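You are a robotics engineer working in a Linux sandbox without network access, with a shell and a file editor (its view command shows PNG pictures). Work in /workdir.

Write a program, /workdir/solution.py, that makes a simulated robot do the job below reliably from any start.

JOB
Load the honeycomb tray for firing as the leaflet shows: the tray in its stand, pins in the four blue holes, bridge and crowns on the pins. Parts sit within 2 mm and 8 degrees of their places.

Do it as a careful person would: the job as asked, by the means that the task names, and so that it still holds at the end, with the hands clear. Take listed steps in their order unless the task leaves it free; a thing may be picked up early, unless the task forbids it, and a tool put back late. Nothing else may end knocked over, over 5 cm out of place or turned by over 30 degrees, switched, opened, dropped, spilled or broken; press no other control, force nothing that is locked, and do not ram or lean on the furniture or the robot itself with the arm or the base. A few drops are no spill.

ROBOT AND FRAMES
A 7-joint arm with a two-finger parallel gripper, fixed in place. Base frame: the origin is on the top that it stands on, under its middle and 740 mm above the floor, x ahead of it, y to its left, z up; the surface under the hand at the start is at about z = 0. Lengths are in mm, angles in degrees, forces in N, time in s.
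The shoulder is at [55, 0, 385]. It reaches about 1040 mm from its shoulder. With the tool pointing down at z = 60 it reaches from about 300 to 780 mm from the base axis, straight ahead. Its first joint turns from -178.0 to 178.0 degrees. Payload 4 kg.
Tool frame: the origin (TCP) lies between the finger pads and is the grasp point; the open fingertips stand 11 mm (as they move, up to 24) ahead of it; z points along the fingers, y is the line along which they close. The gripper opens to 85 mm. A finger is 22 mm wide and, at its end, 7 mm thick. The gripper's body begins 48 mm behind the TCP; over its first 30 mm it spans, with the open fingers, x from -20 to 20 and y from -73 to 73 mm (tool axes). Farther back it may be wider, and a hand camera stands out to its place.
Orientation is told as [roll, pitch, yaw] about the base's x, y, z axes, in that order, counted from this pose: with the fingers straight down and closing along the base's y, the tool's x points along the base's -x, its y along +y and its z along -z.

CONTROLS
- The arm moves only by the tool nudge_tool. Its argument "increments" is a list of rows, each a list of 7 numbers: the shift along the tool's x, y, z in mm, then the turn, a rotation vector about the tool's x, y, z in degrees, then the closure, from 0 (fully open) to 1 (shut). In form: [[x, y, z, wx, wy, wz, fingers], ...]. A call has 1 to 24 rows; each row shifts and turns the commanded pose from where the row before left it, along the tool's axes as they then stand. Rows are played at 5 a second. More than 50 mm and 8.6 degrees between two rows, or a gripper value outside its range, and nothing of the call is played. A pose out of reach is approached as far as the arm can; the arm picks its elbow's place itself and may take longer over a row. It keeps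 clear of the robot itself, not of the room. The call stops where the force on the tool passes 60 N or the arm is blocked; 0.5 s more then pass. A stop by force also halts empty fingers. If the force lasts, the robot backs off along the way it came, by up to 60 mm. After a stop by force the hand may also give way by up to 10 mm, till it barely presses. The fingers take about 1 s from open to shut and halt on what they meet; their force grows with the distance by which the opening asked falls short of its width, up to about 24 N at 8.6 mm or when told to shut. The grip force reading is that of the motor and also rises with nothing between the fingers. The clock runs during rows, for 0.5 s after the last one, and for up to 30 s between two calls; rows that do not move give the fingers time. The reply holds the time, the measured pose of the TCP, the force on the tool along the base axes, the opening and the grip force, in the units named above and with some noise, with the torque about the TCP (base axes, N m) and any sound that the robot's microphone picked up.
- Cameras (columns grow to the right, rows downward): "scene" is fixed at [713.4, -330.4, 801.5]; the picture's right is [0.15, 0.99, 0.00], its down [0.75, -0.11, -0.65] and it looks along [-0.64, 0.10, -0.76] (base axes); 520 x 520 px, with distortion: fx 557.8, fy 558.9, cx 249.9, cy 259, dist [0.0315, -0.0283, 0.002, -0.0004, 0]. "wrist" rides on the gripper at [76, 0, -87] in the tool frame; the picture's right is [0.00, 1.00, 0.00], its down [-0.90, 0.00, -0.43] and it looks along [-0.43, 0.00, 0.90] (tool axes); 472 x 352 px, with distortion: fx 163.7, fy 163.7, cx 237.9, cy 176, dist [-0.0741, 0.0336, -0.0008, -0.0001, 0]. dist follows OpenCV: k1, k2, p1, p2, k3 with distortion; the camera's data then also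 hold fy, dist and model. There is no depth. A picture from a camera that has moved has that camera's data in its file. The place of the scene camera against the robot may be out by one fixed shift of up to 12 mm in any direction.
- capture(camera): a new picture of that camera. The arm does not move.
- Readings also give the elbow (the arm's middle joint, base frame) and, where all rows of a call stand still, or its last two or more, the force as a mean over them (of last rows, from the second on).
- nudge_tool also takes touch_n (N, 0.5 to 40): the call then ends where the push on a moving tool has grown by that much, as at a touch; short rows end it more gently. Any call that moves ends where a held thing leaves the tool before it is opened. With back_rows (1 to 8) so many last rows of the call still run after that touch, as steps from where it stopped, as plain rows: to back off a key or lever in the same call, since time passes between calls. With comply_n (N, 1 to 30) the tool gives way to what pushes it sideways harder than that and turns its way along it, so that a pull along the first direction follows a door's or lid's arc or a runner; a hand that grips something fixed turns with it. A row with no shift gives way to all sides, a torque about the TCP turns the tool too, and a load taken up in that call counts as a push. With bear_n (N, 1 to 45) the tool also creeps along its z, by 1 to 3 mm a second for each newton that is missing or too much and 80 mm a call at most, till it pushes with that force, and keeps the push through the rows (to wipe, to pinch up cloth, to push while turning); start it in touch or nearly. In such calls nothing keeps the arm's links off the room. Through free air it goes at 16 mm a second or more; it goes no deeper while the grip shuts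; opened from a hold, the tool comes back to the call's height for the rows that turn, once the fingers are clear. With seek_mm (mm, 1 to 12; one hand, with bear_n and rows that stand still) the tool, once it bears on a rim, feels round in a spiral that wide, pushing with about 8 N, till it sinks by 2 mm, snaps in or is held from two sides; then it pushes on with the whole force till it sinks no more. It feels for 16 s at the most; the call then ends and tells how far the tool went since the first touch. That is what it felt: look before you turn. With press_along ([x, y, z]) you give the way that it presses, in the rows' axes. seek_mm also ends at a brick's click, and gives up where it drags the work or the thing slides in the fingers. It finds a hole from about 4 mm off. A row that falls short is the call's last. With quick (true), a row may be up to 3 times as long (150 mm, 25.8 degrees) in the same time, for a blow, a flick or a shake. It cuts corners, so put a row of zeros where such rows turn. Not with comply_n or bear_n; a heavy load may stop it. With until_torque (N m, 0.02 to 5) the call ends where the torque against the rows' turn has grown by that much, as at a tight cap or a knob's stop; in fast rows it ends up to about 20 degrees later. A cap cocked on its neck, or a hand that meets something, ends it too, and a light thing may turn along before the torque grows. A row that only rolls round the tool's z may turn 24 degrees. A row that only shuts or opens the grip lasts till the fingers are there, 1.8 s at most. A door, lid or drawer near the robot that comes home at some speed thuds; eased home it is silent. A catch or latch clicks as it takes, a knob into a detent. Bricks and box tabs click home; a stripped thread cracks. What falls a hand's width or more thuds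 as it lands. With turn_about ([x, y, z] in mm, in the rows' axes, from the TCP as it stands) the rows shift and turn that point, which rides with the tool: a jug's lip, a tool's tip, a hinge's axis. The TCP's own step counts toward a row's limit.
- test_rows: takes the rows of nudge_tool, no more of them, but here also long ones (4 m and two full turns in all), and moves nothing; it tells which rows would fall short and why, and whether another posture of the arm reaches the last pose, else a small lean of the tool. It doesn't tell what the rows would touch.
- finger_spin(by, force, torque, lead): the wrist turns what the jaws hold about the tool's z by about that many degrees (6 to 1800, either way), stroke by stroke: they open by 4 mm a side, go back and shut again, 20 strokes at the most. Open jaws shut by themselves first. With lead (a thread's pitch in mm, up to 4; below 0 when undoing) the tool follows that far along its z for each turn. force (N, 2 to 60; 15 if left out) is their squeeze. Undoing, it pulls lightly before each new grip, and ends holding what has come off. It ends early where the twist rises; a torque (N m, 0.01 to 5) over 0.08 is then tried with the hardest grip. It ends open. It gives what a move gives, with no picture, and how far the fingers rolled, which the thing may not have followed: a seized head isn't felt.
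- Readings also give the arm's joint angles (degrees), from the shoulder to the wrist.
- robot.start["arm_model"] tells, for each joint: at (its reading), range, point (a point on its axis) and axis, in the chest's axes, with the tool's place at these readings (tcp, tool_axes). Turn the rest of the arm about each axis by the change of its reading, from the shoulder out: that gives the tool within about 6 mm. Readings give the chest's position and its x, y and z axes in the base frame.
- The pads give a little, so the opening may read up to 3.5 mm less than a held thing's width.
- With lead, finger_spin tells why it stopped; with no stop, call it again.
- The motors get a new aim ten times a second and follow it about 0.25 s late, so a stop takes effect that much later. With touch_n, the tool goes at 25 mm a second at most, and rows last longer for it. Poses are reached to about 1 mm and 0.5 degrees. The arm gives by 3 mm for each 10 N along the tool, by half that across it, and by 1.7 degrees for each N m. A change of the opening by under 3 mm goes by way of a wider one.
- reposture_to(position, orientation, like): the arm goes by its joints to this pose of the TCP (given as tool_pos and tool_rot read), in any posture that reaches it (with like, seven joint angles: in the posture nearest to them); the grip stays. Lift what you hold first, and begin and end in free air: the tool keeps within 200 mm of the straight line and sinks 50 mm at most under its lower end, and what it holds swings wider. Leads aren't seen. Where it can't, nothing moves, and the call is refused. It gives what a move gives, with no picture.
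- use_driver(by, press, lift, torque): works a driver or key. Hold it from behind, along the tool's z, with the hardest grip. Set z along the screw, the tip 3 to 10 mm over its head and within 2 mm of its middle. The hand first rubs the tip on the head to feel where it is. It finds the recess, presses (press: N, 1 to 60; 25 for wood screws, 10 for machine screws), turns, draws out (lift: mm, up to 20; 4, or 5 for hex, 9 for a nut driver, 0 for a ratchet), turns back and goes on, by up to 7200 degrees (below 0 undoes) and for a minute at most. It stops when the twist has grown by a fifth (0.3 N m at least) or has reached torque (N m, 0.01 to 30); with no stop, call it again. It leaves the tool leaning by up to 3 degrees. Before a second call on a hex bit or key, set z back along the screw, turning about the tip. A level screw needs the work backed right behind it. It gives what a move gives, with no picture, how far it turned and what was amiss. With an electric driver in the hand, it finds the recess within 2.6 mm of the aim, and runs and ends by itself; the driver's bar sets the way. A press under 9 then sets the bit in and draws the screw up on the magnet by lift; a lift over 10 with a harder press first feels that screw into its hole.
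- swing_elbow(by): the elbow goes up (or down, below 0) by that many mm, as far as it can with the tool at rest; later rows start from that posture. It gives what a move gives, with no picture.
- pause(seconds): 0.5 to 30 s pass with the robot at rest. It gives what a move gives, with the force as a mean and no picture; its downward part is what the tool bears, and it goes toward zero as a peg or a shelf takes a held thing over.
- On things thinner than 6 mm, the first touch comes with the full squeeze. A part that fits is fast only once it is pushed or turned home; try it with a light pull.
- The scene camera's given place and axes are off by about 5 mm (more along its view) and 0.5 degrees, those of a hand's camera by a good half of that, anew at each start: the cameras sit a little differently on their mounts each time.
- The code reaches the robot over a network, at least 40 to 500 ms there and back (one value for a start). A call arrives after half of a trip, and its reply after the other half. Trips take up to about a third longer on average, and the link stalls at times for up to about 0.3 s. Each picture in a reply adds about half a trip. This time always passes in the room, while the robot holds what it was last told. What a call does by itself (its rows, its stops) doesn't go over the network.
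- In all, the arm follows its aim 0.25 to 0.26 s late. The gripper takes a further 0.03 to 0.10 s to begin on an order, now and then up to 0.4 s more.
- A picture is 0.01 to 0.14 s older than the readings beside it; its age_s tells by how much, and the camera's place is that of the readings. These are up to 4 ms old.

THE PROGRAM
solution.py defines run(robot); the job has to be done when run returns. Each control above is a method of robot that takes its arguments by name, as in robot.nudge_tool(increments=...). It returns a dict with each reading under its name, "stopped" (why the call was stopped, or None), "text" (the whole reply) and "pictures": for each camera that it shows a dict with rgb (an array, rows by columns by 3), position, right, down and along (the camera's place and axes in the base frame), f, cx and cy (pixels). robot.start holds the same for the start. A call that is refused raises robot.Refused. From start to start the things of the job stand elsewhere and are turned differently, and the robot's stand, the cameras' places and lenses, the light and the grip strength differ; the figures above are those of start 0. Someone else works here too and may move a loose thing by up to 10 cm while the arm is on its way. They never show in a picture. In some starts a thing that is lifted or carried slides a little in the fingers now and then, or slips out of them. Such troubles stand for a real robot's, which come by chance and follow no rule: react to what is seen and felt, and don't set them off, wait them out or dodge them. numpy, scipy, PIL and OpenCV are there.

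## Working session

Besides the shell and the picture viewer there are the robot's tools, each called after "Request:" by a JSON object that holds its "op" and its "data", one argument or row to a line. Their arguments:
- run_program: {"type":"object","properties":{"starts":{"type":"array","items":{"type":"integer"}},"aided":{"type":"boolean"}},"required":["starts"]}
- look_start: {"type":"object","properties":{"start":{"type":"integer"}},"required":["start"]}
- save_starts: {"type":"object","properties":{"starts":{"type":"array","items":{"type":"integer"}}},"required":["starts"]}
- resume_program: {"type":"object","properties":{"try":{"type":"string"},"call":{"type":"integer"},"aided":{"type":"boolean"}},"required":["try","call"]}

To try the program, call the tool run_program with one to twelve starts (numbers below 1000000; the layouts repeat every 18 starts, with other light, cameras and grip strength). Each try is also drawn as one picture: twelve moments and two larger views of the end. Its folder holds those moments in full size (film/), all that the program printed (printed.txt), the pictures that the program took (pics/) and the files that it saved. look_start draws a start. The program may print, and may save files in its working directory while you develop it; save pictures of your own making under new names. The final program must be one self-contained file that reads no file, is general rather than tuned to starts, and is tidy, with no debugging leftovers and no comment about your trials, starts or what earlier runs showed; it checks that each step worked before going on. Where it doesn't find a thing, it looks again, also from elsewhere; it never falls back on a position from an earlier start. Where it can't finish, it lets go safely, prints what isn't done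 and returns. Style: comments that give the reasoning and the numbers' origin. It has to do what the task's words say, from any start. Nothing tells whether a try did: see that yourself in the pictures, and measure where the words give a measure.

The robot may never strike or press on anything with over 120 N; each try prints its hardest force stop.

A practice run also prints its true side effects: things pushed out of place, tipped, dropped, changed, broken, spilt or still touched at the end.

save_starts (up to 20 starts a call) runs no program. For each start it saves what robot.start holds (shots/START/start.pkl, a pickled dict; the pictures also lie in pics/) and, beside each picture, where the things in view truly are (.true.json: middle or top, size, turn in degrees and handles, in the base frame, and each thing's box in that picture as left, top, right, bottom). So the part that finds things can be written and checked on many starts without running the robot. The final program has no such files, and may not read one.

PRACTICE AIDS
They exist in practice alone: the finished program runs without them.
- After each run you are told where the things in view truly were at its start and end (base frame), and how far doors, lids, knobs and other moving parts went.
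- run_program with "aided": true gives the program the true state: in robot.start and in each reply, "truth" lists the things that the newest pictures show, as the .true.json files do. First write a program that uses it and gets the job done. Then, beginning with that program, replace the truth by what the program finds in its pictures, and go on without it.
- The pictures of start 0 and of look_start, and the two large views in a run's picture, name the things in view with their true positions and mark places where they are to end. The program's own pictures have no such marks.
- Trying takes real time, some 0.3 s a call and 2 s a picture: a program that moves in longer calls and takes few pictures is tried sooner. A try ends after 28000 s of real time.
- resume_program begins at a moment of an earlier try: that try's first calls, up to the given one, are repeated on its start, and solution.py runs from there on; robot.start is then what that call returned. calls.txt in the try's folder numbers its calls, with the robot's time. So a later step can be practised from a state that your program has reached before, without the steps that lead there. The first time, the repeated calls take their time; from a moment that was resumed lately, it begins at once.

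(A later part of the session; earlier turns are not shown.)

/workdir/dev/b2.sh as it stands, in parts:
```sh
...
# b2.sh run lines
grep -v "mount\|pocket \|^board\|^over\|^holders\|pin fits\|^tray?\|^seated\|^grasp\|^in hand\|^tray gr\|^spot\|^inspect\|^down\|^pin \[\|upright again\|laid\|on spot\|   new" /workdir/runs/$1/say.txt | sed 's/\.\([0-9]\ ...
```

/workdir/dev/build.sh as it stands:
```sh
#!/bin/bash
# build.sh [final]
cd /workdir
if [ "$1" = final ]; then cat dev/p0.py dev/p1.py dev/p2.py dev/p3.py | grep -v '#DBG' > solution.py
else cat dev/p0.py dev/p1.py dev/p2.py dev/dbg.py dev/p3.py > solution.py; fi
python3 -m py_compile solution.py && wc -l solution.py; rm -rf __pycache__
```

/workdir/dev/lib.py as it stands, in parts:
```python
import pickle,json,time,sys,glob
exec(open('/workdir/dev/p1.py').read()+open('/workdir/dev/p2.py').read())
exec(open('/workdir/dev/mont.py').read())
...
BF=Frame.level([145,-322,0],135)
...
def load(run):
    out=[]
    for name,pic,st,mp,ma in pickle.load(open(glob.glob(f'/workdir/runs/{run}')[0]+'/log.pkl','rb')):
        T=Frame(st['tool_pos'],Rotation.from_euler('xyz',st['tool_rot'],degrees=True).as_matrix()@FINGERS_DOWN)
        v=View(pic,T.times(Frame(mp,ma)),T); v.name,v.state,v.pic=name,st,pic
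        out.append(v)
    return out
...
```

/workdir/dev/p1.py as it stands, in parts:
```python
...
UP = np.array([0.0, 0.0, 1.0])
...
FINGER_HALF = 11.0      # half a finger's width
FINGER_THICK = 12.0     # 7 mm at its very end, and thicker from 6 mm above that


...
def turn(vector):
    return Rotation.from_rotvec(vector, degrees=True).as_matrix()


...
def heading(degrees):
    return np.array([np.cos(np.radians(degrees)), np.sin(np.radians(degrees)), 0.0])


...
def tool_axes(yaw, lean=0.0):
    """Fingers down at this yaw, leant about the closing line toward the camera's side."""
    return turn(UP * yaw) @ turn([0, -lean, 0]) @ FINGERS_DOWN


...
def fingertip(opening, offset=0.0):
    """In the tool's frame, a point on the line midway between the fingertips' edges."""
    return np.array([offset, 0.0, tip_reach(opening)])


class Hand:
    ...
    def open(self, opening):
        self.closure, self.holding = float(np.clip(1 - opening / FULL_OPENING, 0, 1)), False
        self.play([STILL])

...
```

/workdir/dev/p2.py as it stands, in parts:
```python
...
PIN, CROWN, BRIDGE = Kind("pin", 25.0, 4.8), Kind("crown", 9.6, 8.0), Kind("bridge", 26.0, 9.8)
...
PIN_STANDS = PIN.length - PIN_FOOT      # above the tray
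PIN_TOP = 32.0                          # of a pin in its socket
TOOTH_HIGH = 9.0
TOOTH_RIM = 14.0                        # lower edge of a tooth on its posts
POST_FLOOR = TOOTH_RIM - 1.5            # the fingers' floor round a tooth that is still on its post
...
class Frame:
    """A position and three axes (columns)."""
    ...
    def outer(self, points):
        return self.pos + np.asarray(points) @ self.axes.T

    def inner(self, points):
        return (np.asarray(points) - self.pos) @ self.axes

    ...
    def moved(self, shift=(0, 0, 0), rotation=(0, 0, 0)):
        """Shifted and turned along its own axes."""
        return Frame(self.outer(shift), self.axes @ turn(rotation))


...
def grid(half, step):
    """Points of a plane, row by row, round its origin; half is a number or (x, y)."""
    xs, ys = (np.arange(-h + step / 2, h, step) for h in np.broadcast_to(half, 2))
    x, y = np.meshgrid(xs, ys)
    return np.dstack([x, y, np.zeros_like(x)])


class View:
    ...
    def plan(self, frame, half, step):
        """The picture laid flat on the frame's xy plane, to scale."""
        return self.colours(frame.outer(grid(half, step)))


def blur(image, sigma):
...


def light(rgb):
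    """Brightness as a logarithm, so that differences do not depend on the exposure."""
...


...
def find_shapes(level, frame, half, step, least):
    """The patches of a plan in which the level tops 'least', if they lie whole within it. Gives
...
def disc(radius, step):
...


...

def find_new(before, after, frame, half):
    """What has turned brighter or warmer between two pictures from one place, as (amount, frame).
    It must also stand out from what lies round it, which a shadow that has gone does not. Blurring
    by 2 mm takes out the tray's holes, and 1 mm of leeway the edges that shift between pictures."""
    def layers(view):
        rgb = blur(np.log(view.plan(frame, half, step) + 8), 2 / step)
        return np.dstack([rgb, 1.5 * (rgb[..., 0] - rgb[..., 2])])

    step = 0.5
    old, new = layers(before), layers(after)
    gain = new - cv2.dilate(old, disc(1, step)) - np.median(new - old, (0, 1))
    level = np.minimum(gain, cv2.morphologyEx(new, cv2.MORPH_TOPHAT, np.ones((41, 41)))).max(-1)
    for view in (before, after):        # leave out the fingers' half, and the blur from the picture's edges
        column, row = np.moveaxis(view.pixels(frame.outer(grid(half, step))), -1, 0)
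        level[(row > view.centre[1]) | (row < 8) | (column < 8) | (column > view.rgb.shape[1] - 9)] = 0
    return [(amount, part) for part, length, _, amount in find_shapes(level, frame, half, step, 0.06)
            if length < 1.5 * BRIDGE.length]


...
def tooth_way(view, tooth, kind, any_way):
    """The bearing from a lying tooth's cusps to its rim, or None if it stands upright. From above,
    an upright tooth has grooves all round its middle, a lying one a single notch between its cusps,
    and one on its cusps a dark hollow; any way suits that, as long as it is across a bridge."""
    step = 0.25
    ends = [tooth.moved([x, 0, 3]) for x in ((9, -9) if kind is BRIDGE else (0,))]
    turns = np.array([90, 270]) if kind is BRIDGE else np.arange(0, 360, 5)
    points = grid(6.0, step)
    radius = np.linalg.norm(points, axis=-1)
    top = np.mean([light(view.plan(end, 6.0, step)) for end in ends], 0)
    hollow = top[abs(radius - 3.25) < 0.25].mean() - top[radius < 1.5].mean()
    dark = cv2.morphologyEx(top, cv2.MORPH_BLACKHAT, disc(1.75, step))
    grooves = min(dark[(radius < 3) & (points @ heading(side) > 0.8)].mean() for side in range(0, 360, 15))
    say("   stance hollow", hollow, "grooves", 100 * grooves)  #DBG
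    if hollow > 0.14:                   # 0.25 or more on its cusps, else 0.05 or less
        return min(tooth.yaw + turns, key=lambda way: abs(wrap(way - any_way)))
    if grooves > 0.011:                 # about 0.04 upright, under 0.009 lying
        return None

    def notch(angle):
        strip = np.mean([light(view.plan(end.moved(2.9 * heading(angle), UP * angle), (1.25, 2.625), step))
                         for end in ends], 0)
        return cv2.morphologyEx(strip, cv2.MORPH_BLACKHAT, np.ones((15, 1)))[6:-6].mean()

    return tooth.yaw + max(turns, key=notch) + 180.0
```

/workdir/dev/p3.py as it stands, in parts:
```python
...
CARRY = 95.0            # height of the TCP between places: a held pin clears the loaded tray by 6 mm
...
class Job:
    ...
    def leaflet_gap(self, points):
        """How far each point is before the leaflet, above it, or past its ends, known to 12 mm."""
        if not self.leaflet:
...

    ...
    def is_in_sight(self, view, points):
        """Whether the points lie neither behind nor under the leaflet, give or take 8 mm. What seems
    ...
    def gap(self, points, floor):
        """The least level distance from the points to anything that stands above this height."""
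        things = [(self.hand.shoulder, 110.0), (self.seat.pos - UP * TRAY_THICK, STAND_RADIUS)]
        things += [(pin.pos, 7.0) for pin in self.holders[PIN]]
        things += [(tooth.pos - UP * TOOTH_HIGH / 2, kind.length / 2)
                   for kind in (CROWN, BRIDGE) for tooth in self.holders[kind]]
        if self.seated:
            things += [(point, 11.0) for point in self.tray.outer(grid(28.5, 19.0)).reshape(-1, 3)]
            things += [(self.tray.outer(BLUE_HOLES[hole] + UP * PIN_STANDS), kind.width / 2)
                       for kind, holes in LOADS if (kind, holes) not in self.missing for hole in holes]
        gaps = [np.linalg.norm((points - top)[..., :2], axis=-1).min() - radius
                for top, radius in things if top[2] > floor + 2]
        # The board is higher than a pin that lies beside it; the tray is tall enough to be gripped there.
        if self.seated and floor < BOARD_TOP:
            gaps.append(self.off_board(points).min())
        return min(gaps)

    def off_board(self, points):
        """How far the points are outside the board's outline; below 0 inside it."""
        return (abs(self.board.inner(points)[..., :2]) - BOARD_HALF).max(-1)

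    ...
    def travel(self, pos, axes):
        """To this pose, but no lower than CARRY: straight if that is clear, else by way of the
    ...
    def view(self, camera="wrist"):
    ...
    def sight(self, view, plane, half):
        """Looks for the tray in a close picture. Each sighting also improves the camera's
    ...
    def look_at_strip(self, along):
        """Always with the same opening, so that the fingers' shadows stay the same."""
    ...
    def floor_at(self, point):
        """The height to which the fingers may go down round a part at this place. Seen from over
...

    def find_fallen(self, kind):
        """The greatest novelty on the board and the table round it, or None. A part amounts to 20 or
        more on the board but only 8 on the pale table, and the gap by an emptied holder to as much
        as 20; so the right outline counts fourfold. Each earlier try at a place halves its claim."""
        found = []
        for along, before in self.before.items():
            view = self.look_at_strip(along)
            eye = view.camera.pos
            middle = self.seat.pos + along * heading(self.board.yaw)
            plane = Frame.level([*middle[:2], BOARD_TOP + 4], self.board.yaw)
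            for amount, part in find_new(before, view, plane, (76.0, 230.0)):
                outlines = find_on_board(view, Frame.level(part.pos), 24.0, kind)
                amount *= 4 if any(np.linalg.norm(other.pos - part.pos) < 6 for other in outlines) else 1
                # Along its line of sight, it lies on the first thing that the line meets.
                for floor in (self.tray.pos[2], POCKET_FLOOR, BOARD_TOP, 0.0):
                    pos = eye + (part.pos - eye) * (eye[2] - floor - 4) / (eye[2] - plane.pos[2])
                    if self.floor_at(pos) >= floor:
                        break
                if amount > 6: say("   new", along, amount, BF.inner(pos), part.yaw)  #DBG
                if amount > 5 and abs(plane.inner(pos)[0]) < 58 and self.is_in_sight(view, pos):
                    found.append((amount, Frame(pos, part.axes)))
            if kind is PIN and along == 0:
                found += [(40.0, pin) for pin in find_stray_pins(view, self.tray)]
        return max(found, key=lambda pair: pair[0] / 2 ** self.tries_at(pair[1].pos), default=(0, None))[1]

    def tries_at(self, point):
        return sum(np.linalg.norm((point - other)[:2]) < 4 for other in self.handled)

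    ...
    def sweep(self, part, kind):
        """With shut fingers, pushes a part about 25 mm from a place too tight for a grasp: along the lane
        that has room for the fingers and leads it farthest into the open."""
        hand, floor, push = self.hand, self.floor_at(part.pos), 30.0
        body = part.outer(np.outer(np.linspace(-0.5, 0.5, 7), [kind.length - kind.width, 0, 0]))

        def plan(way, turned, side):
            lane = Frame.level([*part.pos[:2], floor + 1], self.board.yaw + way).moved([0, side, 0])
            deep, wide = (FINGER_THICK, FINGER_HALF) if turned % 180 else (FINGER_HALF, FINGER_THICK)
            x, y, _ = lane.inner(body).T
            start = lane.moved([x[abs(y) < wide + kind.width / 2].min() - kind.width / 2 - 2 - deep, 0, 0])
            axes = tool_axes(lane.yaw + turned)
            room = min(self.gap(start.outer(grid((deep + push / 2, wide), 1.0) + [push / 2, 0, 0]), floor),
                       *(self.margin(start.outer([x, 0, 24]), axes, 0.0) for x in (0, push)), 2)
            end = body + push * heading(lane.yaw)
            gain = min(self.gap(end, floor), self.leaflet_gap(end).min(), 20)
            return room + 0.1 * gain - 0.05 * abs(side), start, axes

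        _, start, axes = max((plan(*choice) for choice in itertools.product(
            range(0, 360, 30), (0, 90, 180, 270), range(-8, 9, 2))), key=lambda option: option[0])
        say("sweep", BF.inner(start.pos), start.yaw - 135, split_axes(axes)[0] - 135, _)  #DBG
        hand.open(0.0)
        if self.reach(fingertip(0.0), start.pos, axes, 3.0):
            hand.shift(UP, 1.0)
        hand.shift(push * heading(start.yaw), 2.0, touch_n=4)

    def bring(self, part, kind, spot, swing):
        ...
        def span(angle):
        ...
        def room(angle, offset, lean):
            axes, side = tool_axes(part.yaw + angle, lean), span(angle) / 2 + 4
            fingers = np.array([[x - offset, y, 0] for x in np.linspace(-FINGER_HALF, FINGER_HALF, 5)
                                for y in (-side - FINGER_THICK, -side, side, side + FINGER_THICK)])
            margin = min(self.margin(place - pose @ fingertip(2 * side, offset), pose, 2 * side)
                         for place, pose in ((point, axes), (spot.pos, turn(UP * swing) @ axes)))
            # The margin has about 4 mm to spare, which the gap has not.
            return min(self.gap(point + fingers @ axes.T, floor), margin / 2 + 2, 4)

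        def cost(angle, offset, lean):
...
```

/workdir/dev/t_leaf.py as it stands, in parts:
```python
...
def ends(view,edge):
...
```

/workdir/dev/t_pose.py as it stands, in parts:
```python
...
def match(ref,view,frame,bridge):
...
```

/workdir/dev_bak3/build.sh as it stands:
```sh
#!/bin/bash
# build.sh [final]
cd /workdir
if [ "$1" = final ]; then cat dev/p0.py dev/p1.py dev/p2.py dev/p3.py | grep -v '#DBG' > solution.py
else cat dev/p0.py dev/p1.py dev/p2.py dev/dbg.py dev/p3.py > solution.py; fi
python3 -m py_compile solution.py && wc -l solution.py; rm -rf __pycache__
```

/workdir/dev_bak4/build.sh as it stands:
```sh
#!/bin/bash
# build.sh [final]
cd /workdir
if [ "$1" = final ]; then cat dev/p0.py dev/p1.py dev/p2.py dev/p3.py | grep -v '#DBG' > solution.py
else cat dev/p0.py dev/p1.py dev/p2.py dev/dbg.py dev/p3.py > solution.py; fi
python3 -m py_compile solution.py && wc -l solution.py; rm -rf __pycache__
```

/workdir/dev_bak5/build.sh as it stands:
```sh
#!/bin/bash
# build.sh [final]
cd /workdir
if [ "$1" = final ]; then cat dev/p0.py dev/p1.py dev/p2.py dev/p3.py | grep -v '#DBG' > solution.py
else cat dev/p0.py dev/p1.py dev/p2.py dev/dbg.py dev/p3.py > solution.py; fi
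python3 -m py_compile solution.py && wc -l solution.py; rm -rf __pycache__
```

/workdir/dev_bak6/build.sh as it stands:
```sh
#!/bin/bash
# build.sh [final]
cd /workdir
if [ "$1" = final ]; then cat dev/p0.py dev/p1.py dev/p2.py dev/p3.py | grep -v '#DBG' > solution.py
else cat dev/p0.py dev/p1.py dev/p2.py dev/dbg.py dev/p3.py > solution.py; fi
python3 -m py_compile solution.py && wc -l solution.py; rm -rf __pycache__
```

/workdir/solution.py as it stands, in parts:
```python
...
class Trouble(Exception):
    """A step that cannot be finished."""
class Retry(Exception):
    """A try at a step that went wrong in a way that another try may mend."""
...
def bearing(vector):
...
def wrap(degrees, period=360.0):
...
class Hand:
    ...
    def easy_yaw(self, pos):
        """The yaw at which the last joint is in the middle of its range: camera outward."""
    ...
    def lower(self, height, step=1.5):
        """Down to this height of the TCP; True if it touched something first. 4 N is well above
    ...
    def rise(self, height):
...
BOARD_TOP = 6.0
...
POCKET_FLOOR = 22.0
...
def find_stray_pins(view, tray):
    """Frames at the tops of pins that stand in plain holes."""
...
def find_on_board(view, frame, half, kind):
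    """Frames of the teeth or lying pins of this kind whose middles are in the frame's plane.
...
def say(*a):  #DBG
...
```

```bash
cd /workdir && python3 - <<'E'
def rep(a,b):
    global s
    assert s.count(a)==1,(s.count(a),a)
    s=s.replace(a,b)
p='/workdir/dev/p1.py'
s=open(p).read()
rep('''FINGER_THICK = 12.0     # 7 mm at its very end, and thicker from 6 mm above that
''','''FINGER_END, FINGER_THICK = 7.0, 12.0    # a finger's thickness at its end, and from 8 mm above that
''')
open(p,'w').write(s)
p='/workdir/dev/p2.py'
s=open(p).read()
rep('''PIN_TOP = 32.0                          # of a pin in its socket
''','''PIN_TOP = 32.0                          # of a pin in its socket
SOCKET_RADIUS = 6.5
''')
rep('''    if grooves > 0.011:                 # about 0.04 upright, under 0.009 lying''','''    if grooves > 0.016:                 # about 0.04 upright, up to 0.012 lying''')
open(p,'w').write(s)
p='/workdir/dev/p3.py'
s=open(p).read()
rep('''        things += [(pin.pos, 7.0) for pin in self.holders[PIN]]
        things += [(tooth.pos - UP * TOOTH_HIGH / 2, kind.length / 2)
                   for kind in (CROWN, BRIDGE) for tooth in self.holders[kind]]
''','''        for pin in self.holders[PIN]:
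            things += [(pin.pos, PIN.width / 2), (pin.pos - UP * PIN_STANDS, SOCKET_RADIUS)]
        if floor != POST_FLOOR:         # there a tooth is to be taken from its post
            things += [(tooth.pos, kind.length / 2) for kind in (CROWN, BRIDGE) for tooth in self.holders[kind]]
''')
rep('''    def off_board(self, points):''','''    def finger_gap(self, places, axes, widths, floor):
        """The gap round fingers whose tips come to these places and close between these two widths.
        Low things, such as the sockets, only matter to their thin ends."""
        gaps = []
        for height, thick in ((0, FINGER_END), (8, FINGER_THICK)):
            across = np.linspace(min(widths) / 2, max(widths) / 2 + thick, 9)
            hull = [[x, y, 0] for x in np.linspace(-FINGER_HALF, FINGER_HALF, 9) for y in np.r_[across, -across]]
            gaps.append(self.gap(np.reshape(places, (-1, 1, 3)) + hull @ axes.T, floor + height))
        return min(gaps)

    def off_board(self, points):''')
rep('''        that has room for the fingers and leads it farthest into the open."""''','''        that has room for the fingers, leads it farthest into the open and has not been tried."""''')
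rep('''            deep, wide = (FINGER_THICK, FINGER_HALF) if turned % 180 else (FINGER_HALF, FINGER_THICK)
            x, y, _ = lane.inner(body).T
            start = lane.moved([x[abs(y) < wide + kind.width / 2].min() - kind.width / 2 - 2 - deep, 0, 0])
            axes = tool_axes(lane.yaw + turned)
            room = min(self.gap(start.outer(grid((deep + push / 2, wide), 1.0) + [push / 2, 0, 0]), floor),
                       *(self.margin(start.outer([x, 0, 24]), axes, 0.0) for x in (0, push)), 2)
            end = body + push * heading(lane.yaw)
            gain = min(self.gap(end, floor), self.leaflet_gap(end).min(), 20)
            return room + 0.1 * gain - 0.05 * abs(side), start, axes

        _, start, axes = max((plan(*choice) for choice in itertools.product(
            range(0, 360, 30), (0, 90, 180, 270), range(-8, 9, 2))), key=lambda option: option[0])
''','''            deep, wide = (FINGER_END, FINGER_HALF) if turned % 180 else (FINGER_HALF, FINGER_END)
            x, y, _ = lane.inner(body).T
            start = lane.moved([x[abs(y) < wide + kind.width / 2].min() - kind.width / 2 - 3 - deep, 0, 0])
            axes, places = tool_axes(lane.yaw + turned), start.outer([[x, 0, 0] for x in (0, push / 2, push)])
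            room = min(self.finger_gap(places, axes, (0, 0), floor),
                       *(self.margin(place - axes @ fingertip(0.0), axes, 0.0) for place in places[::2]), 2)
            end = body + push * heading(lane.yaw)
            gain = min(self.gap(end, floor), self.leaflet_gap(end).min(), 20)
            return room + 0.1 * gain - 0.05 * abs(side) - 2 * self.tries_at(start.pos), start, axes

        _, start, axes = max((plan(*choice) for choice in itertools.product(
            range(0, 360, 30), (0, 90, 180, 270), range(-8, 9, 2))), key=lambda option: option[0])
        self.handled.append(start.pos)
''')
rep('''            axes, side = tool_axes(part.yaw + angle, lean), span(angle) / 2 + 4
            fingers = np.array([[x - offset, y, 0] for x in np.linspace(-FINGER_HALF, FINGER_HALF, 5)
                                for y in (-side - FINGER_THICK, -side, side, side + FINGER_THICK)])
            margin = min(self.margin(place - pose @ fingertip(2 * side, offset), pose, 2 * side)
                         for place, pose in ((point, axes), (spot.pos, turn(UP * swing) @ axes)))
            # The margin has about 4 mm to spare, which the gap has not.
            return min(self.gap(point + fingers @ axes.T, floor), margin / 2 + 2, 4)
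''','''            axes, opening = tool_axes(part.yaw + angle, lean), span(angle) + 8
            closed = kind.length if angle % 180 == 90 else kind.width
            margin = min(self.margin(place - pose @ fingertip(opening, offset), pose, opening)
                         for place, pose in ((point, axes), (spot.pos, turn(UP * swing) @ axes)))
            # The margin has about 4 mm to spare, which the gap has not.
            return min(self.finger_gap(point - offset * axes[:, 0], axes, (opening, closed), floor), margin / 2 + 2, 4)
''')
open(p,'w').write(s)
E
bash dev/build.sh; cat > dev/t_dark.py <<'E'
exec(open('/workdir/dev/lib.py').read())
import os
def dark(before,after,frame,half=52.):
    step=0.5
    old,new=(-blur(light(v.plan(frame,half,step)),1.5/step) for v in (before,after))
    gain=new-cv2.dilate(old,disc(1,step))-np.median(new-old)
    level=np.minimum(gain,cv2.morphologyEx(new,cv2.MORPH_TOPHAT,np.ones((41,41))))
    return find_shapes(level,frame,half,step,0.04)
n=0
for d in sorted(sum((glob.glob('runs/'+g) for g in sys.argv[1:]),[])):
    run=os.path.basename(d)
    if not os.path.exists(d+'/log.pkl'): continue
    V=[v for v in load(run) if v.name=='look_at_strip' and abs(BF.inner(v.camera.pos)[:2]).max()<8]
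    out=[]
    for v in V[1:]:
        n+=1
        true=[np.round(BF.inner(t['centre'])[:2]).tolist() for t in v.state.get('truth') or [] if 'pin' in t['name'] and 22<t['centre'][2]<33 and np.linalg.norm(BF.inner(t['centre'])[:2])<50]
        got=[(np.round(BF.inner(p.pos)[:2]).tolist(),round(l),round(w),round(float(a),1)) for p,l,w,a in dark(V[0],v,Frame.level([145,-322,24.4],135)) if abs(BF.inner(p.pos)[:2]).max()>31 and np.linalg.norm(BF.inner(p.pos)[:2])<46]
        if true or got: out.append((true,got))
    if out: print(run,len(out),'of',len(V),*out[:3],sep=' ')
print(n)
E
python3 dev/t_dark.py '04*' '03[4-9]*' '02[4-9]*' | cut -c1-230
```

```text
1563 solution.py
024_start57 3 of 24 ([], [([32.0, 1.0], 5, 4, 0.8), ([18.0, 32.0], 8, 3, 1.6)]) ([], [([31.0, 2.0], 5, 3, 0.8)]) ([], [([10.0, 34.0], 9, 4, 0.5)])
024_start58 9 of 23 ([], [([33.0, 9.0], 8, 5, 1.4)]) ([], [([33.0, 9.0], 6, 5, 1.2)]) ([], [([35.0, 16.0], 5, 4, 0.7)])
025_start61 3 of 27 ([], [([3.0, 42.0], 39, 5, 3.5)]) ([], [([15.0, 42.0], 5, 4, 0.7)]) ([], [([15.0, 42.0], 7, 4, 1.0)])
025_start62 5 of 14 ([], [([32.0, -13.0], 12, 3, 1.8)]) ([], [([31.0, -13.0], 10, 3, 0.7)]) ([], [([35.0, 5.0], 8, 4, 0.8)])
025_start63 2 of 9 ([], [([8.0, 32.0], 6, 5, 1.1)]) ([], [([32.0, 16.0], 7, 3, 2.1)])
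025_start65 1 of 14 ([], [([17.0, 34.0], 6, 4, 0.6)])
025_start66 4 of 14 ([], [([32.0, 14.0], 7, 3, 0.8)]) ([], [([32.0, 10.0], 7, 4, 4.3)]) ([], [([32.0, 10.0], 8, 3, 1.3)])
026_start67 13 of 22 ([], [([31.0, -11.0], 6, 3, 1.7)]) ([], [([32.0, 6.0], 5, 3, 1.2)]) ([], [([-4.0, 33.0], 6, 5, 2.9)])
026_start69 1 of 11 ([], [([32.0, 3.0], 11, 3, 1.7)])
026_start72 3 of 11 ([], [([11.0, 34.0], 7, 6, 1.1)]) ([], [([35.0, 7.0], 11, 6, 14.3)]) ([], [([35.0, 7.0], 11, 6, 13.6)])
027_start74 1 of 9 ([], [([32.0, 11.0], 15, 2, 0.8)])
027_start77 2 of 9 ([], [([32.0, -3.0], 5, 3, 0.8)]) ([], [([32.0, 19.0], 5, 4, 0.9)])
027_start80 1 of 10 ([], [([32.0, 10.0], 7, 4, 1.9)])
027_start81 3 of 9 ([], [([7.0, 33.0], 10, 4, 0.9)]) ([], [([13.0, 33.0], 17, 6, 2.6)]) ([], [([43.0, 14.0], 9, 5, 1.2)])
027_start82 2 of 9 ([], [([32.0, -13.0], 6, 4, 1.0)]) ([], [([31.0, -16.0], 8, 4, 2.2), ([33.0, -0.0], 6, 4, 0.8)])
027_start83 1 of 9 ([], [([16.0, 33.0], 9, 4, 1.0)])
027_start84 2 of 9 ([], [([34.0, 14.0], 7, 4, 1.0)]) ([], [([34.0, 14.0], 11, 4, 0.8)])
028_start54 1 of 2 ([], [([32.0, -2.0], 6, 4, 0.7)])
028_start76 1 of 2 ([], [([32.0, 22.0], 8, 3, 0.8)])
029_start54 1 of 2 ([], [([31.0, -3.0], 4, 3, 0.8)])
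029_start58 1 of 2 ([], [([33.0, 6.0], 13, 5, 1.3)])
029_start64 1 of 2 ([], [([12.0, 33.0], 18, 6, 2.4)])
038_start135 6 of 27 ([], [([34.0, 10.0], 6, 5, 1.2)]) ([], [([32.0, 15.0], 6, 4, 1.1)]) ([], [([32.0, 11.0], 8, 5, 3.1)])
038_start138 1 of 37 ([], [([21.0, 31.0], 5, 3, 1.1)])
038_start145 2 of 43 ([], [([11.0, 34.0], 11, 4, 1.2)]) ([], [([7.0, 34.0], 7, 5, 1.1)])
039_start130 2 of 21 ([], [([32.0, 21.0], 8, 3, 0.9)]) ([], [([32.0, 23.0], 6, 3, 1.0)])
039_start138 6 of 15 ([], [([31.0, -10.0], 9, 4, 1.0)]) ([], [([23.0, 32.0], 6, 3, 0.8)]) ([], [([25.0, 31.0], 6, 3, 0.9)])
039_start145 1 of 32 ([], [([6.0, 35.0], 16, 6, 3.9)])
040_start130 6 of 36 ([], [([31.0, -16.0], 7, 3, 1.3)]) ([], [([32.0, 7.0], 5, 4, 1.6)]) ([], [([31.0, -15.0], 7, 3, 0.8)])
040_start141 8 of 28 ([], [([35.0, 9.0], 5, 4, 0.8), ([4.0, 33.0], 20, 5, 3.4), ([21.0, 32.0], 6, 3, 1.6)]) ([], [([14.0, 35.0], 13, 4, 1.1)]) ([], [([32.0, 9.0], 12, 4, 1.3)])
040_start143 6 of 29 ([], [([32.0, -4.0], 12, 5, 2.9)]) ([], [([31.0, -6.0], 6, 5, 1.0)]) ([], [([32.0, -2.0], 6, 4, 1.1)])
041_start141 1 of 4 ([], [([21.0, 32.0], 6, 3, 2.9), ([-2.0, 32.0], 6, 4, 1.1)])
042_start130 4 of 21 ([], [([32.0, 22.0], 4, 3, 1.2)]) ([], [([13.0, 34.0], 7, 4, 0.9)]) ([], [([32.0, 21.0], 7, 3, 1.0)])
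042_start141 6 of 16 ([], [([18.0, 31.0], 6, 3, 1.7)]) ([], [([31.0, 7.0], 13, 4, 2.2)]) ([], [([32.0, 11.0], 12, 5, 2.6)])
042_start144 6 of 15 ([], [([33.0, 13.0], 6, 4, 0.7)]) ([], [([11.0, -32.0], 90, 32, 59.4)]) ([], [([10.0, -33.0], 89, 31, 56.0)])
042_start146 2 of 14 ([], [([1.0, 34.0], 6, 3, 0.6)]) ([], [([2.0, 34.0], 7, 3, 0.7)])
043_start140 3 of 9 ([], [([-1.0, -43.0], 36, 5, 8.2), ([4.0, 37.0], 9, 4, 0.6)]) ([], [([-1.0, -43.0], 32, 4, 5.6)]) ([], [([1.0, -43.0], 31, 4, 6.8)])
043_start142 5 of 9 ([], [([1.0, -35.0], 89, 29, 34.2)]) ([], [([2.0, -35.0], 88, 28, 29.4), ([4.0, 38.0], 33, 4, 5.8)]) ([], [([0.0, -36.0], 87, 28, 26.2), ([-1.0, 38.0], 9, 5, 1.0)])
043_start144 7 of 9 ([], [([31.0, 13.0], 6, 4, 5.1)]) ([], [([4.0, -36.0], 84, 25, 29.9)]) ([], [([5.0, -37.0], 78, 22, 21.8), ([34.0, 20.0], 10, 3, 1.4)])
043_start147 3 of 9 ([], [([32.0, 1.0], 10, 4, 1.7)]) ([], [([1.0, -34.0], 88, 29, 48.1), ([6.0, 39.0], 13, 3, 1.1)]) ([], [([3.0, -34.0], 89, 30, 46.5)])
044_start136 34 of 39 ([], [([35.0, 11.0], 9, 3, 0.6)]) ([], [([34.0, 10.0], 8, 5, 1.1)]) ([], [([35.0, 7.0], 15, 4, 1.7)])
044_start139 14 of 34 ([], [([33.0, 18.0], 9, 4, 1.2)]) ([], [([33.0, 17.0], 6, 3, 0.7), ([12.0, 31.0], 13, 7, 1.8)]) ([], [([12.0, 34.0], 12, 5, 2.7)])
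044_start148 3 of 20 ([], [([35.0, 22.0], 7, 5, 0.8), ([7.0, 32.0], 8, 4, 1.0)]) ([], [([31.0, 2.0], 5, 4, 0.7)]) ([], [([32.0, 15.0], 5, 4, 0.7)])
044_start149 5 of 21 ([], [([35.0, 6.0], 5, 4, 1.2)]) ([], [([34.0, 5.0], 8, 4, 1.3)]) ([], [([35.0, 7.0], 5, 4, 0.9)])
044_start85 16 of 29 ([], [([33.0, 19.0], 7, 3, 0.8)]) ([], [([31.0, 10.0], 5, 3, 0.8)]) ([], [([33.0, 17.0], 6, 3, 1.0)])
922
```

```bash
cd /workdir && sed -i 's/\*out\[:3\]/*out[8:30:5]/' dev/t_dark.py && python3 dev/t_dark.py '044_start136' | cut -c1-700
```

```text
044_start136 34 of 39 ([[-6.0, -36.0]], [([-6.0, -34.0], 24, 5, 33.4)]) ([[-6.0, -36.0]], [([-6.0, -33.0], 22, 5, 26.2)]) ([[-6.0, -36.0]], [([-5.0, -34.0], 22, 5, 34.3)]) ([[-6.0, -36.0]], [([-5.0, -34.0], 22, 5, 31.3)]) ([[-6.0, -36.0]], [([-5.0, -34.0], 24, 5, 23.1)])
38
```

```bash
cd /workdir && python3 - <<'E'
def rep(a,b):
    global s
    assert s.count(a)==1,(s.count(a),a)
    s=s.replace(a,b)
p='/workdir/dev/p2.py'
s=open(p).read()
rep('''def find_new(before, after, frame, half):
    """What has turned brighter or warmer between two pictures from one place, as (amount, frame).
    It must also stand out from what lies round it, which a shadow that has gone does not. Blurring
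    by 2 mm takes out the tray's holes, and 1 mm of leeway the edges that shift between pictures."""
    def layers(view):
        rgb = blur(np.log(view.plan(frame, half, step) + 8), 2 / step)
        return np.dstack([rgb, 1.5 * (rgb[..., 0] - rgb[..., 2])])
''','''def find_new(before, after, frame, half, darker):
    """What has turned brighter or warmer, or else darker, between two pictures from one place, as (amount,
    frame). It must also stand out from what lies round it, which a shadow that has gone does not. Blurring
    by 2 mm takes out the tray's holes, and 1 mm of leeway the edges that shift between pictures."""
    def layers(view):
        rgb = blur(np.log(view.plan(frame, half, step) + 8), 2 / step)
        return np.dstack([-rgb[..., 0], -rgb[..., 1]] if darker else [rgb, 1.5 * (rgb[..., 0] - rgb[..., 2])])
''')
open(p,'w').write(s)
E
python3 - <<'E'
import sys; sys.argv=['x']
exec(open('/workdir/dev/lib.py').read())
import os
F=[];T=[]
for d in sorted(sum((glob.glob('/workdir/runs/'+g) for g in ('044*','042*','040*','03[4-9]*','02[4-7]*')),[])):
    run=os.path.basename(d)
    if not os.path.exists(d+'/log.pkl') or run=='042_start144': continue
    V=[v for v in load(run) if v.name=='look_at_strip' and abs(BF.inner(v.camera.pos)[:2]).max()<8]
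    for v in V[1::2]:
        true=[BF.inner(t['centre'])[:2] for t in v.state.get('truth') or [] if 'pin' in t['name'] and 22<t['centre'][2]<33 and np.linalg.norm(BF.inner(t['centre'])[:2])<50]
        for a,p in find_new(V[0],v,Frame.level([145,-322,26],135),(60.,60.),True):
            q=BF.inner(p.pos)[:2]
            if abs(q).max()>30.7 and np.linalg.norm(q)<46:
                (T if any(np.linalg.norm(q-t)<6 for t in true) else F).append((round(float(a)),run[1:3]+run[9:],np.round(q).astype(int).tolist()))
print(len(F),sorted(F)[::-1][:14]); print(sorted(T)[::3])
E
```

```text
15 [(47, '44139', [34, -2]), (9, '2672', [34, 7]), (4, '40141', [32, 10]), (2, '40141', [31, 13]), (2, '2457', [12, 31]), (1, '4485', [32, 7]), (1, '44139', [13, 33]), (1, '44139', [12, 34]), (1, '44139', [12, 33]), (1, '38138', [5, 31]), (1, '38135', [32, 11]), (1, '2667', [32, 6]), (1, '2667', [32, 6]), (1, '2667', [10, 37])]
[(22, '44136', [-5, -33]), (24, '44136', [-5, -34]), (28, '44136', [-5, -34]), (30, '44136', [-4, -33]), (32, '44136', [-5, -33])]
```

```bash
cd /workdir && python3 - <<'E'
def rep(a,b):
    global s
    assert s.count(a)==1,(s.count(a),a)
    s=s.replace(a,b)
p='/workdir/dev/p3.py'
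s=open(p).read()
a=s.index('    def find_fallen(self, kind):'); b=s.index('    def tries_at(self')
s=s[:a]+'''    def ground(self, eye, point):
        """Where a part that is seen at this point lies: 4 mm above the first thing on its line of sight."""
        for floor in (self.tray.pos[2], POCKET_FLOOR, BOARD_TOP, 0.0):
            pos = eye + (point - eye) * (eye[2] - floor - 4) / (eye[2] - point[2])
            if self.floor_at(pos) >= floor:
                break
        return pos

    def find_fallen(self, kind):
        """The greatest novelty on the board and the table round it, or None. A part amounts to 20 or
        more on the board but only 8 on the pale table, and the gap by an emptied holder to as much
        as 20; so the right outline counts fourfold. Each earlier try at a place halves its claim."""
        found = []
        for along, before in self.before.items():
            view = self.look_at_strip(along)
            middle = self.seat.pos + along * heading(self.board.yaw)
            plane = Frame.level([*middle[:2], BOARD_TOP + 4], self.board.yaw)
            for darker in (False, True):
                for amount, part in find_new(before, view, plane, (76.0, 230.0), darker):
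                    for outline in find_on_board(view, Frame.level(part.pos), 28.0, kind):
                        if np.linalg.norm(outline.pos - part.pos) < 8:
                            amount, part = 4 * amount, outline
                    pos = self.ground(view.camera.pos, part.pos)
                    if darker and self.floor_at(pos) != POCKET_FLOOR:
                        continue        # only the stand's steel may be brighter than a part
                    if amount > 6: say("   new", along, darker, amount, BF.inner(pos), part.yaw)  #DBG
                    if amount > 5 and abs(plane.inner(pos)[0]) < 58 and self.is_in_sight(view, pos):
                        found.append((amount, Frame(pos, part.axes)))
            if kind is PIN and along == 0:
                found += [(40.0, pin) for pin in find_stray_pins(view, self.tray)]
        return max(found, key=lambda pair: pair[0] / 2 ** self.tries_at(pair[1].pos), default=(0, None))[1]

'''+s[b:]
open(p,'w').write(s)
E
cat > dev/x_lift.py <<'E'


# practice experiment: let each pin fall near the sockets, or on the stand, to exercise the recovery
RNG = np.random.default_rng()
_put, _lp = Job.put, Job.load_pin
TODO, SEEN = [0], set()
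def put(self, in_hand, target, axes, depth):
    if TODO[0]:
        TODO[0] = 0
        hand = self.hand
        mode = RNG.choice(["near", "between", "ledge"], p=__P__)
        if mode == "near": p = hand.pos + [*RNG.uniform(-4, 4, 2), 0]; p[2] = RNG.uniform(55, 90)
        elif mode == "between": p = BF.outer([RNG.choice([-101.5, -133.5, -165.5]) + RNG.uniform(-6, 6), 34.6 + RNG.uniform(-3, 3), RNG.uniform(58, 75)])
        else: p = BF.outer(37 * heading(RNG.choice([0, 90, 180, 270]) + RNG.uniform(-15, 15)) + UP * 64)
        ax = axes if mode != "ledge" else tool_axes(self.hand.easy_yaw(p) + wrap(bearing(p - self.seat.pos) + 90 - self.hand.easy_yaw(p), 180), 6)
        self.travel(p, ax)
        hand.lower(p[2], 5.0)
        hand.open(hand.width + 6)
        self.robot.pause(seconds=1.5)
        hand.rise(CARRY)
        st = self.robot.capture(camera="wrist")
        say("FORCED DROP", mode, BF.inner(p))
        for t in st.get("truth") or []:
            if "pin" in t["name"] and t["tilt"] > 8: say("      is", BF.inner(t["centre"]), t["yaw"] - 45, t["tilt"])
        raise Retry("dropped")
    return _put(self, in_hand, target, axes, depth)
def lp(self, hole):
    if tuple(hole) not in SEEN: TODO[0] = 1
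    SEEN.add(tuple(hole)); return _lp(self, hole)
def lt(self, kind, holes):
    raise Trouble("pins done")
Job.put, Job.load_pin, Job.load_tooth = put, lp, lt
import builtins
print = lambda *a: builtins.print(*a) if "Stopped" in a[0] or "EXC" in a[0] else None
E
cat > dev/b3.sh <<'E'
#!/bin/bash
# b3.sh run : one line per forced drop
python3 - "$@" <<'P'
import sys,re,glob
for d in sorted(glob.glob('/workdir/runs/'+sys.argv[1]+'*')):
    out=d.split('/')[-1]; last=''
    for l in open(d+'/say.txt'):
        l=re.sub(r'\.\d+','',l.strip())
        if l.startswith('FORCED'): out+='\n  '+l.split()[2]
        elif l.startswith('is '): out+=' '+l[3:]+':'
        elif l.startswith('bring'):
            m=re.match(r'bring \[(\S+) (\S+) (\S+)\] (\S+) (\S+) (\S+) (\S+)',l)
            out+=' b' if abs(int(m[1])+137)<9 and abs(int(m[2])+38)<9 else ' B(%s,%s,%s a%s o%s l%s r%s)'%m.groups()
        elif l.startswith('sweep'): out+=' S(%s)'%l.split()[-1]
        elif l.startswith('RETRY') and 'dropped' not in l and 'no room' not in l: out+=' X<'+re.sub(r'the fingers |the |it |mm ','',l[6:].split('[')[0])[:18].strip()+'>'
        elif l.startswith('BOARD'): out+=' BOARDMOVED'
        elif l.startswith('seek'): out+=' seek'
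        elif l.startswith('inspect'):
            s=''.join(l.split(']')[0][9:].split())
            if s!=last: out+=' ='+s
            last=s
    print(out)
P
E
bash dev/build.sh && sed 's/__P__/[0.3,0.5,0.2]/' dev/x_lift.py >> solution.py
```

```text
1570 solution.py
```

Request:
{"op": "run_program", "data": {
  "starts": [85,86,87,88],
  "aided": true
}}

```text
start 85: the program crashed; ended at 1 s after 2 calls; force stops 0; side effects: none; picture: runs/045_start85/film.png
truly, at the start (base frame, mm): honeycomb tray middle [314.0, -361.0, 11.0], turned -176.0 degrees; firing pin middle [226.0, -452.0, 20.0], turned -45.0 degrees; firing pin middle [204.0, -430.0, 20.0], turned -45.0 degrees; firing pin middle [181.0, -407.0, 20.0], turned -45.0 degrees; firing pin middle [249.0, -475.0, 20.0], turned -45.0 degrees; unglazed crown middle [57.0, -283.0, 19.0], turned 135.0 degrees; unglazed crown middle [29.0, -254.0, 19.0], turned 135.0 degrees; porcelain bridge middle [85.0, -226.0, 19.0], turned 135.0 degrees; leaflet middle [-86.0, -459.0, 133.0], turned 128.0 degrees; steel tray stand middle [145.0, -322.0, 16.0], turned 135.0 degrees; firing board middle [145.0, -322.0, 10.0], turned 135.0 degrees
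truly, at the end (base frame, mm): honeycomb tray middle [314.0, -361.0, 11.0], turned -176.0 degrees; firing pin middle [226.0, -452.0, 20.0], turned -45.0 degrees; firing pin middle [204.0, -430.0, 20.0], turned -45.0 degrees; firing pin middle [181.0, -407.0, 20.0], turned -45.0 degrees; firing pin middle [249.0, -475.0, 20.0], turned -45.0 degrees; unglazed crown middle [57.0, -283.0, 19.0], turned 135.0 degrees; unglazed crown middle [29.0, -254.0, 19.0], turned 135.0 degrees; porcelain bridge middle [85.0, -226.0, 19.0], turned 135.0 degrees; leaflet middle [-86.0, -459.0, 133.0], turned 128.0 degrees; steel tray stand middle [145.0, -322.0, 16.0], turned 135.0 degrees; firing board middle [145.0, -322.0, 10.0], turned 135.0 degrees
Traceback (most recent call last):
  File "solution.py", line 1561, in run
    job.run()
    ~~~~~~~^^
  File "solution.py", line 1545, in run
    if self.step():
       ~~~~~~~~~^^
  File "solution.py", line 1527, in step
    self.find_board()
    ~~~~~~~~~~~~~~~^^
  File "solution.py", line 930, in find_board
    say("board", rough.pos, rough.yaw, score)  #DBG
    ~~~^^^^^^^^^^^^^^^^^^^^^^^^^^^^^^^^^^^^^^
  File "solution.py", line 756, in say
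    print(*map(f, a), file=_OUT[0], flush=True)  #DBG
    ~~~~~^^^^^^^^^^^^^^^^^^^^^^^^^^^^^^^^^^^^^^
TypeError: <lambda>() got an unexpected keyword argument 'file'

During handling of the above exception, another exception occurred:

Traceback (most recent call last):
  File "solution.py", line 1566, in run
    import traceback; say(traceback.format_exc()); print("EXC", repr(e))  #DBG
                      ~~~^^^^^^^^^^^^^^^^^^^^^^^^
  File "solution.py", line 756, in say
    print(*map(f, a), file=_OUT[0], flush=True)  #DBG
    ~~~~~^^^^^^^^^^^^^^^^^^^^^^^^^^^^^^^^^^^^^^
TypeError: <lambda>() got an unexpected keyword argument 'file'

start 86: the program crashed; ended at 1 s after 2 calls; force stops 0; side effects: none; picture: runs/045_start86/film.png
truly, at the start (base frame, mm): honeycomb tray middle [322.0, -314.0, 7.0], turned 106.0 degrees; firing pin middle [226.0, -452.0, 20.0], turned -45.0 degrees; firing pin middle [204.0, -430.0, 20.0], turned -45.0 degrees; firing pin middle [181.0, -407.0, 20.0], turned -45.0 degrees; firing pin middle [249.0, -475.0, 20.0], turned -45.0 degrees; unglazed crown middle [57.0, -283.0, 19.0], turned 135.0 degrees; unglazed crown middle [29.0, -254.0, 19.0], turned 135.0 degrees; porcelain bridge middle [85.0, -226.0, 19.0], turned 135.0 degrees; leaflet middle [-20.0, -547.0, 133.0], turned 135.0 degrees; steel tray stand middle [145.0, -322.0, 16.0], turned 135.0 degrees; firing board middle [145.0, -322.0, 10.0], turned 135.0 degrees
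truly, at the end (base frame, mm): honeycomb tray middle [322.0, -314.0, 7.0], turned 106.0 degrees; firing pin middle [226.0, -452.0, 20.0], turned -45.0 degrees; firing pin middle [204.0, -430.0, 20.0], turned -45.0 degrees; firing pin middle [181.0, -407.0, 20.0], turned -45.0 degrees; firing pin middle [249.0, -475.0, 20.0], turned -45.0 degrees; unglazed crown middle [57.0, -283.0, 19.0], turned 135.0 degrees; unglazed crown middle [29.0, -254.0, 19.0], turned 135.0 degrees; porcelain bridge middle [85.0, -226.0, 19.0], turned 135.0 degrees; leaflet middle [-20.0, -547.0, 133.0], turned 135.0 degrees; steel tray stand middle [145.0, -322.0, 16.0], turned 135.0 degrees; firing board middle [145.0, -322.0, 10.0], turned 135.0 degrees
Traceback (most recent call last):
  File "solution.py", line 1561, in run
    job.run()
    ~~~~~~~^^
  File "solution.py", line 1545, in run
    if self.step():
       ~~~~~~~~~^^
  File "solution.py", line 1527, in step
    self.find_board()
    ~~~~~~~~~~~~~~~^^
  File "solution.py", line 930, in find_board
    say("board", rough.pos, rough.yaw, score)  #DBG
    ~~~^^^^^^^^^^^^^^^^^^^^^^^^^^^^^^^^^^^^^^
  File "solution.py", line 756, in say
    print(*map(f, a), file=_OUT[0], flush=True)  #DBG
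    ~~~~~^^^^^^^^^^^^^^^^^^^^^^^^^^^^^^^^^^^^^^
TypeError: <lambda>() got an unexpected keyword argument 'file'

During handling of the above exception, another exception occurred:

Traceback (most recent call last):
  File "solution.py", line 1566, in run
    import traceback; say(traceback.format_exc()); print("EXC", repr(e))  #DBG
                      ~~~^^^^^^^^^^^^^^^^^^^^^^^^
  File "solution.py", line 756, in say
    print(*map(f, a), file=_OUT[0], flush=True)  #DBG
    ~~~~~^^^^^^^^^^^^^^^^^^^^^^^^^^^^^^^^^^^^^^
TypeError: <lambda>() got an unexpected keyword argument 'file'

start 87: the program crashed; ended at 2 s after 2 calls; force stops 0; side effects: none; picture: runs/045_start87/film.png
truly, at the start (base frame, mm): honeycomb tray middle [147.0, -450.0, 11.0], turned -134.0 degrees; firing pin middle [226.0, -452.0, 20.0], turned -45.0 degrees; firing pin middle [204.0, -430.0, 20.0], turned -45.0 degrees; firing pin middle [181.0, -407.0, 20.0], turned -45.0 degrees; firing pin middle [249.0, -475.0, 20.0], turned -45.0 degrees; unglazed crown middle [57.0, -283.0, 19.0], turned 135.0 degrees; unglazed crown middle [29.0, -254.0, 19.0], turned 135.0 degrees; porcelain bridge middle [85.0, -226.0, 19.0], turned 135.0 degrees; leaflet middle [2.0, -530.0, 133.0], turned 134.0 degrees; steel tray stand middle [145.0, -322.0, 16.0], turned 135.0 degrees; firing board middle [145.0, -322.0, 10.0], turned 135.0 degrees
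truly, at the end (base frame, mm): honeycomb tray middle [147.0, -450.0, 11.0], turned -134.0 degrees; firing pin middle [226.0, -452.0, 20.0], turned -45.0 degrees; firing pin middle [204.0, -430.0, 20.0], turned -45.0 degrees; firing pin middle [181.0, -407.0, 20.0], turned -45.0 degrees; firing pin middle [249.0, -475.0, 20.0], turned -45.0 degrees; unglazed crown middle [57.0, -283.0, 19.0], turned 135.0 degrees; unglazed crown middle [29.0, -254.0, 19.0], turned 135.0 degrees; porcelain bridge middle [85.0, -226.0, 19.0], turned 135.0 degrees; leaflet middle [2.0, -530.0, 133.0], turned 134.0 degrees; steel tray stand middle [145.0, -322.0, 16.0], turned 135.0 degrees; firing board middle [145.0, -322.0, 10.0], turned 135.0 degrees
Traceback (most recent call last):
  File "solution.py", line 1561, in run
    job.run()
    ~~~~~~~^^
  File "solution.py", line 1545, in run
    if self.step():
       ~~~~~~~~~^^
  File "solution.py", line 1527, in step
    self.find_board()
    ~~~~~~~~~~~~~~~^^
  File "solution.py", line 930, in find_board
    say("board", rough.pos, rough.yaw, score)  #DBG
    ~~~^^^^^^^^^^^^^^^^^^^^^^^^^^^^^^^^^^^^^^
  File "solution.py", line 756, in say
    print(*map(f, a), file=_OUT[0], flush=True)  #DBG
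    ~~~~~^^^^^^^^^^^^^^^^^^^^^^^^^^^^^^^^^^^^^^
TypeError: <lambda>() got an unexpected keyword argument 'file'

During handling of the above exception, another exception occurred:

Traceback (most recent call last):
  File "solution.py", line 1566, in run
    import traceback; say(traceback.format_exc()); print("EXC", repr(e))  #DBG
                      ~~~^^^^^^^^^^^^^^^^^^^^^^^^
  File "solution.py", line 756, in say
    print(*map(f, a), file=_OUT[0], flush=True)  #DBG
    ~~~~~^^^^^^^^^^^^^^^^^^^^^^^^^^^^^^^^^^^^^^
TypeError: <lambda>() got an unexpected keyword argument 'file'

start 88: the program crashed; ended at 2 s after 2 calls; force stops 0; side effects: none; picture: runs/045_start88/film.png
truly, at the start (base frame, mm): honeycomb tray middle [314.0, -420.0, 13.0], turned -74.0 degrees; firing pin middle [226.0, -452.0, 20.0], turned -45.0 degrees; firing pin middle [204.0, -430.0, 20.0], turned -45.0 degrees; firing pin middle [181.0, -407.0, 20.0], turned -45.0 degrees; firing pin middle [249.0, -475.0, 20.0], turned -45.0 degrees; unglazed crown middle [57.0, -283.0, 19.0], turned 135.0 degrees; unglazed crown middle [29.0, -254.0, 19.0], turned 135.0 degrees; porcelain bridge middle [85.0, -226.0, 19.0], turned 135.0 degrees; leaflet middle [-50.0, -523.0, 133.0], turned 141.0 degrees; steel tray stand middle [145.0, -322.0, 16.0], turned 135.0 degrees; firing board middle [145.0, -322.0, 10.0], turned 135.0 degrees
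truly, at the end (base frame, mm): honeycomb tray middle [314.0, -420.0, 13.0], turned -74.0 degrees; firing pin middle [226.0, -452.0, 20.0], turned -45.0 degrees; firing pin middle [204.0, -430.0, 20.0], turned -45.0 degrees; firing pin middle [181.0, -407.0, 20.0], turned -45.0 degrees; firing pin middle [249.0, -475.0, 20.0], turned -45.0 degrees; unglazed crown middle [57.0, -283.0, 19.0], turned 135.0 degrees; unglazed crown middle [29.0, -254.0, 19.0], turned 135.0 degrees; porcelain bridge middle [85.0, -226.0, 19.0], turned 135.0 degrees; leaflet middle [-50.0, -523.0, 133.0], turned 141.0 degrees; steel tray stand middle [145.0, -322.0, 16.0], turned 135.0 degrees; firing board middle [145.0, -322.0, 10.0], turned 135.0 degrees
Traceback (most recent call last):
  File "solution.py", line 1561, in run
    job.run()
    ~~~~~~~^^
  File "solution.py", line 1545, in run
    if self.step():
       ~~~~~~~~~^^
  File "solution.py", line 1527, in step
    self.find_board()
    ~~~~~~~~~~~~~~~^^
  File "solution.py", line 930, in find_board
    say("board", rough.pos, rough.yaw, score)  #DBG
    ~~~^^^^^^^^^^^^^^^^^^^^^^^^^^^^^^^^^^^^^^
  File "solution.py", line 756, in say
    print(*map(f, a), file=_OUT[0], flush=True)  #DBG
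    ~~~~~^^^^^^^^^^^^^^^^^^^^^^^^^^^^^^^^^^^^^^
TypeError: <lambda>() got an unexpected keyword argument 'file'

During handling of the above exception, another exception occurred:

Traceback (most recent call last):
  File "solution.py", line 1566, in run
    import traceback; say(traceback.format_exc()); print("EXC", repr(e))  #DBG
                      ~~~^^^^^^^^^^^^^^^^^^^^^^^^
  File "solution.py", line 756, in say
    print(*map(f, a), file=_OUT[0], flush=True)  #DBG
    ~~~~~^^^^^^^^^^^^^^^^^^^^^^^^^^^^^^^^^^^^^^
TypeError: <lambda>() got an unexpected keyword argument 'file'
```

```bash
cd /workdir && bash dev/b3.sh 045
```

```text
045_start85
045_start86
045_start87
045_start88
```

```bash
cd /workdir && sed -i 's/^print = lambda.*/print = lambda *a, **k: builtins.print(*a, **k) if k or "Stopped" in a[0] or "EXC" in a[0] else None/' dev/x_lift.py && bash dev/build.sh && sed 's/__P__/[0.3,0.5,0.2]/' dev/x_lift.py >> solution.py
```

```text
1570 solution.py
```

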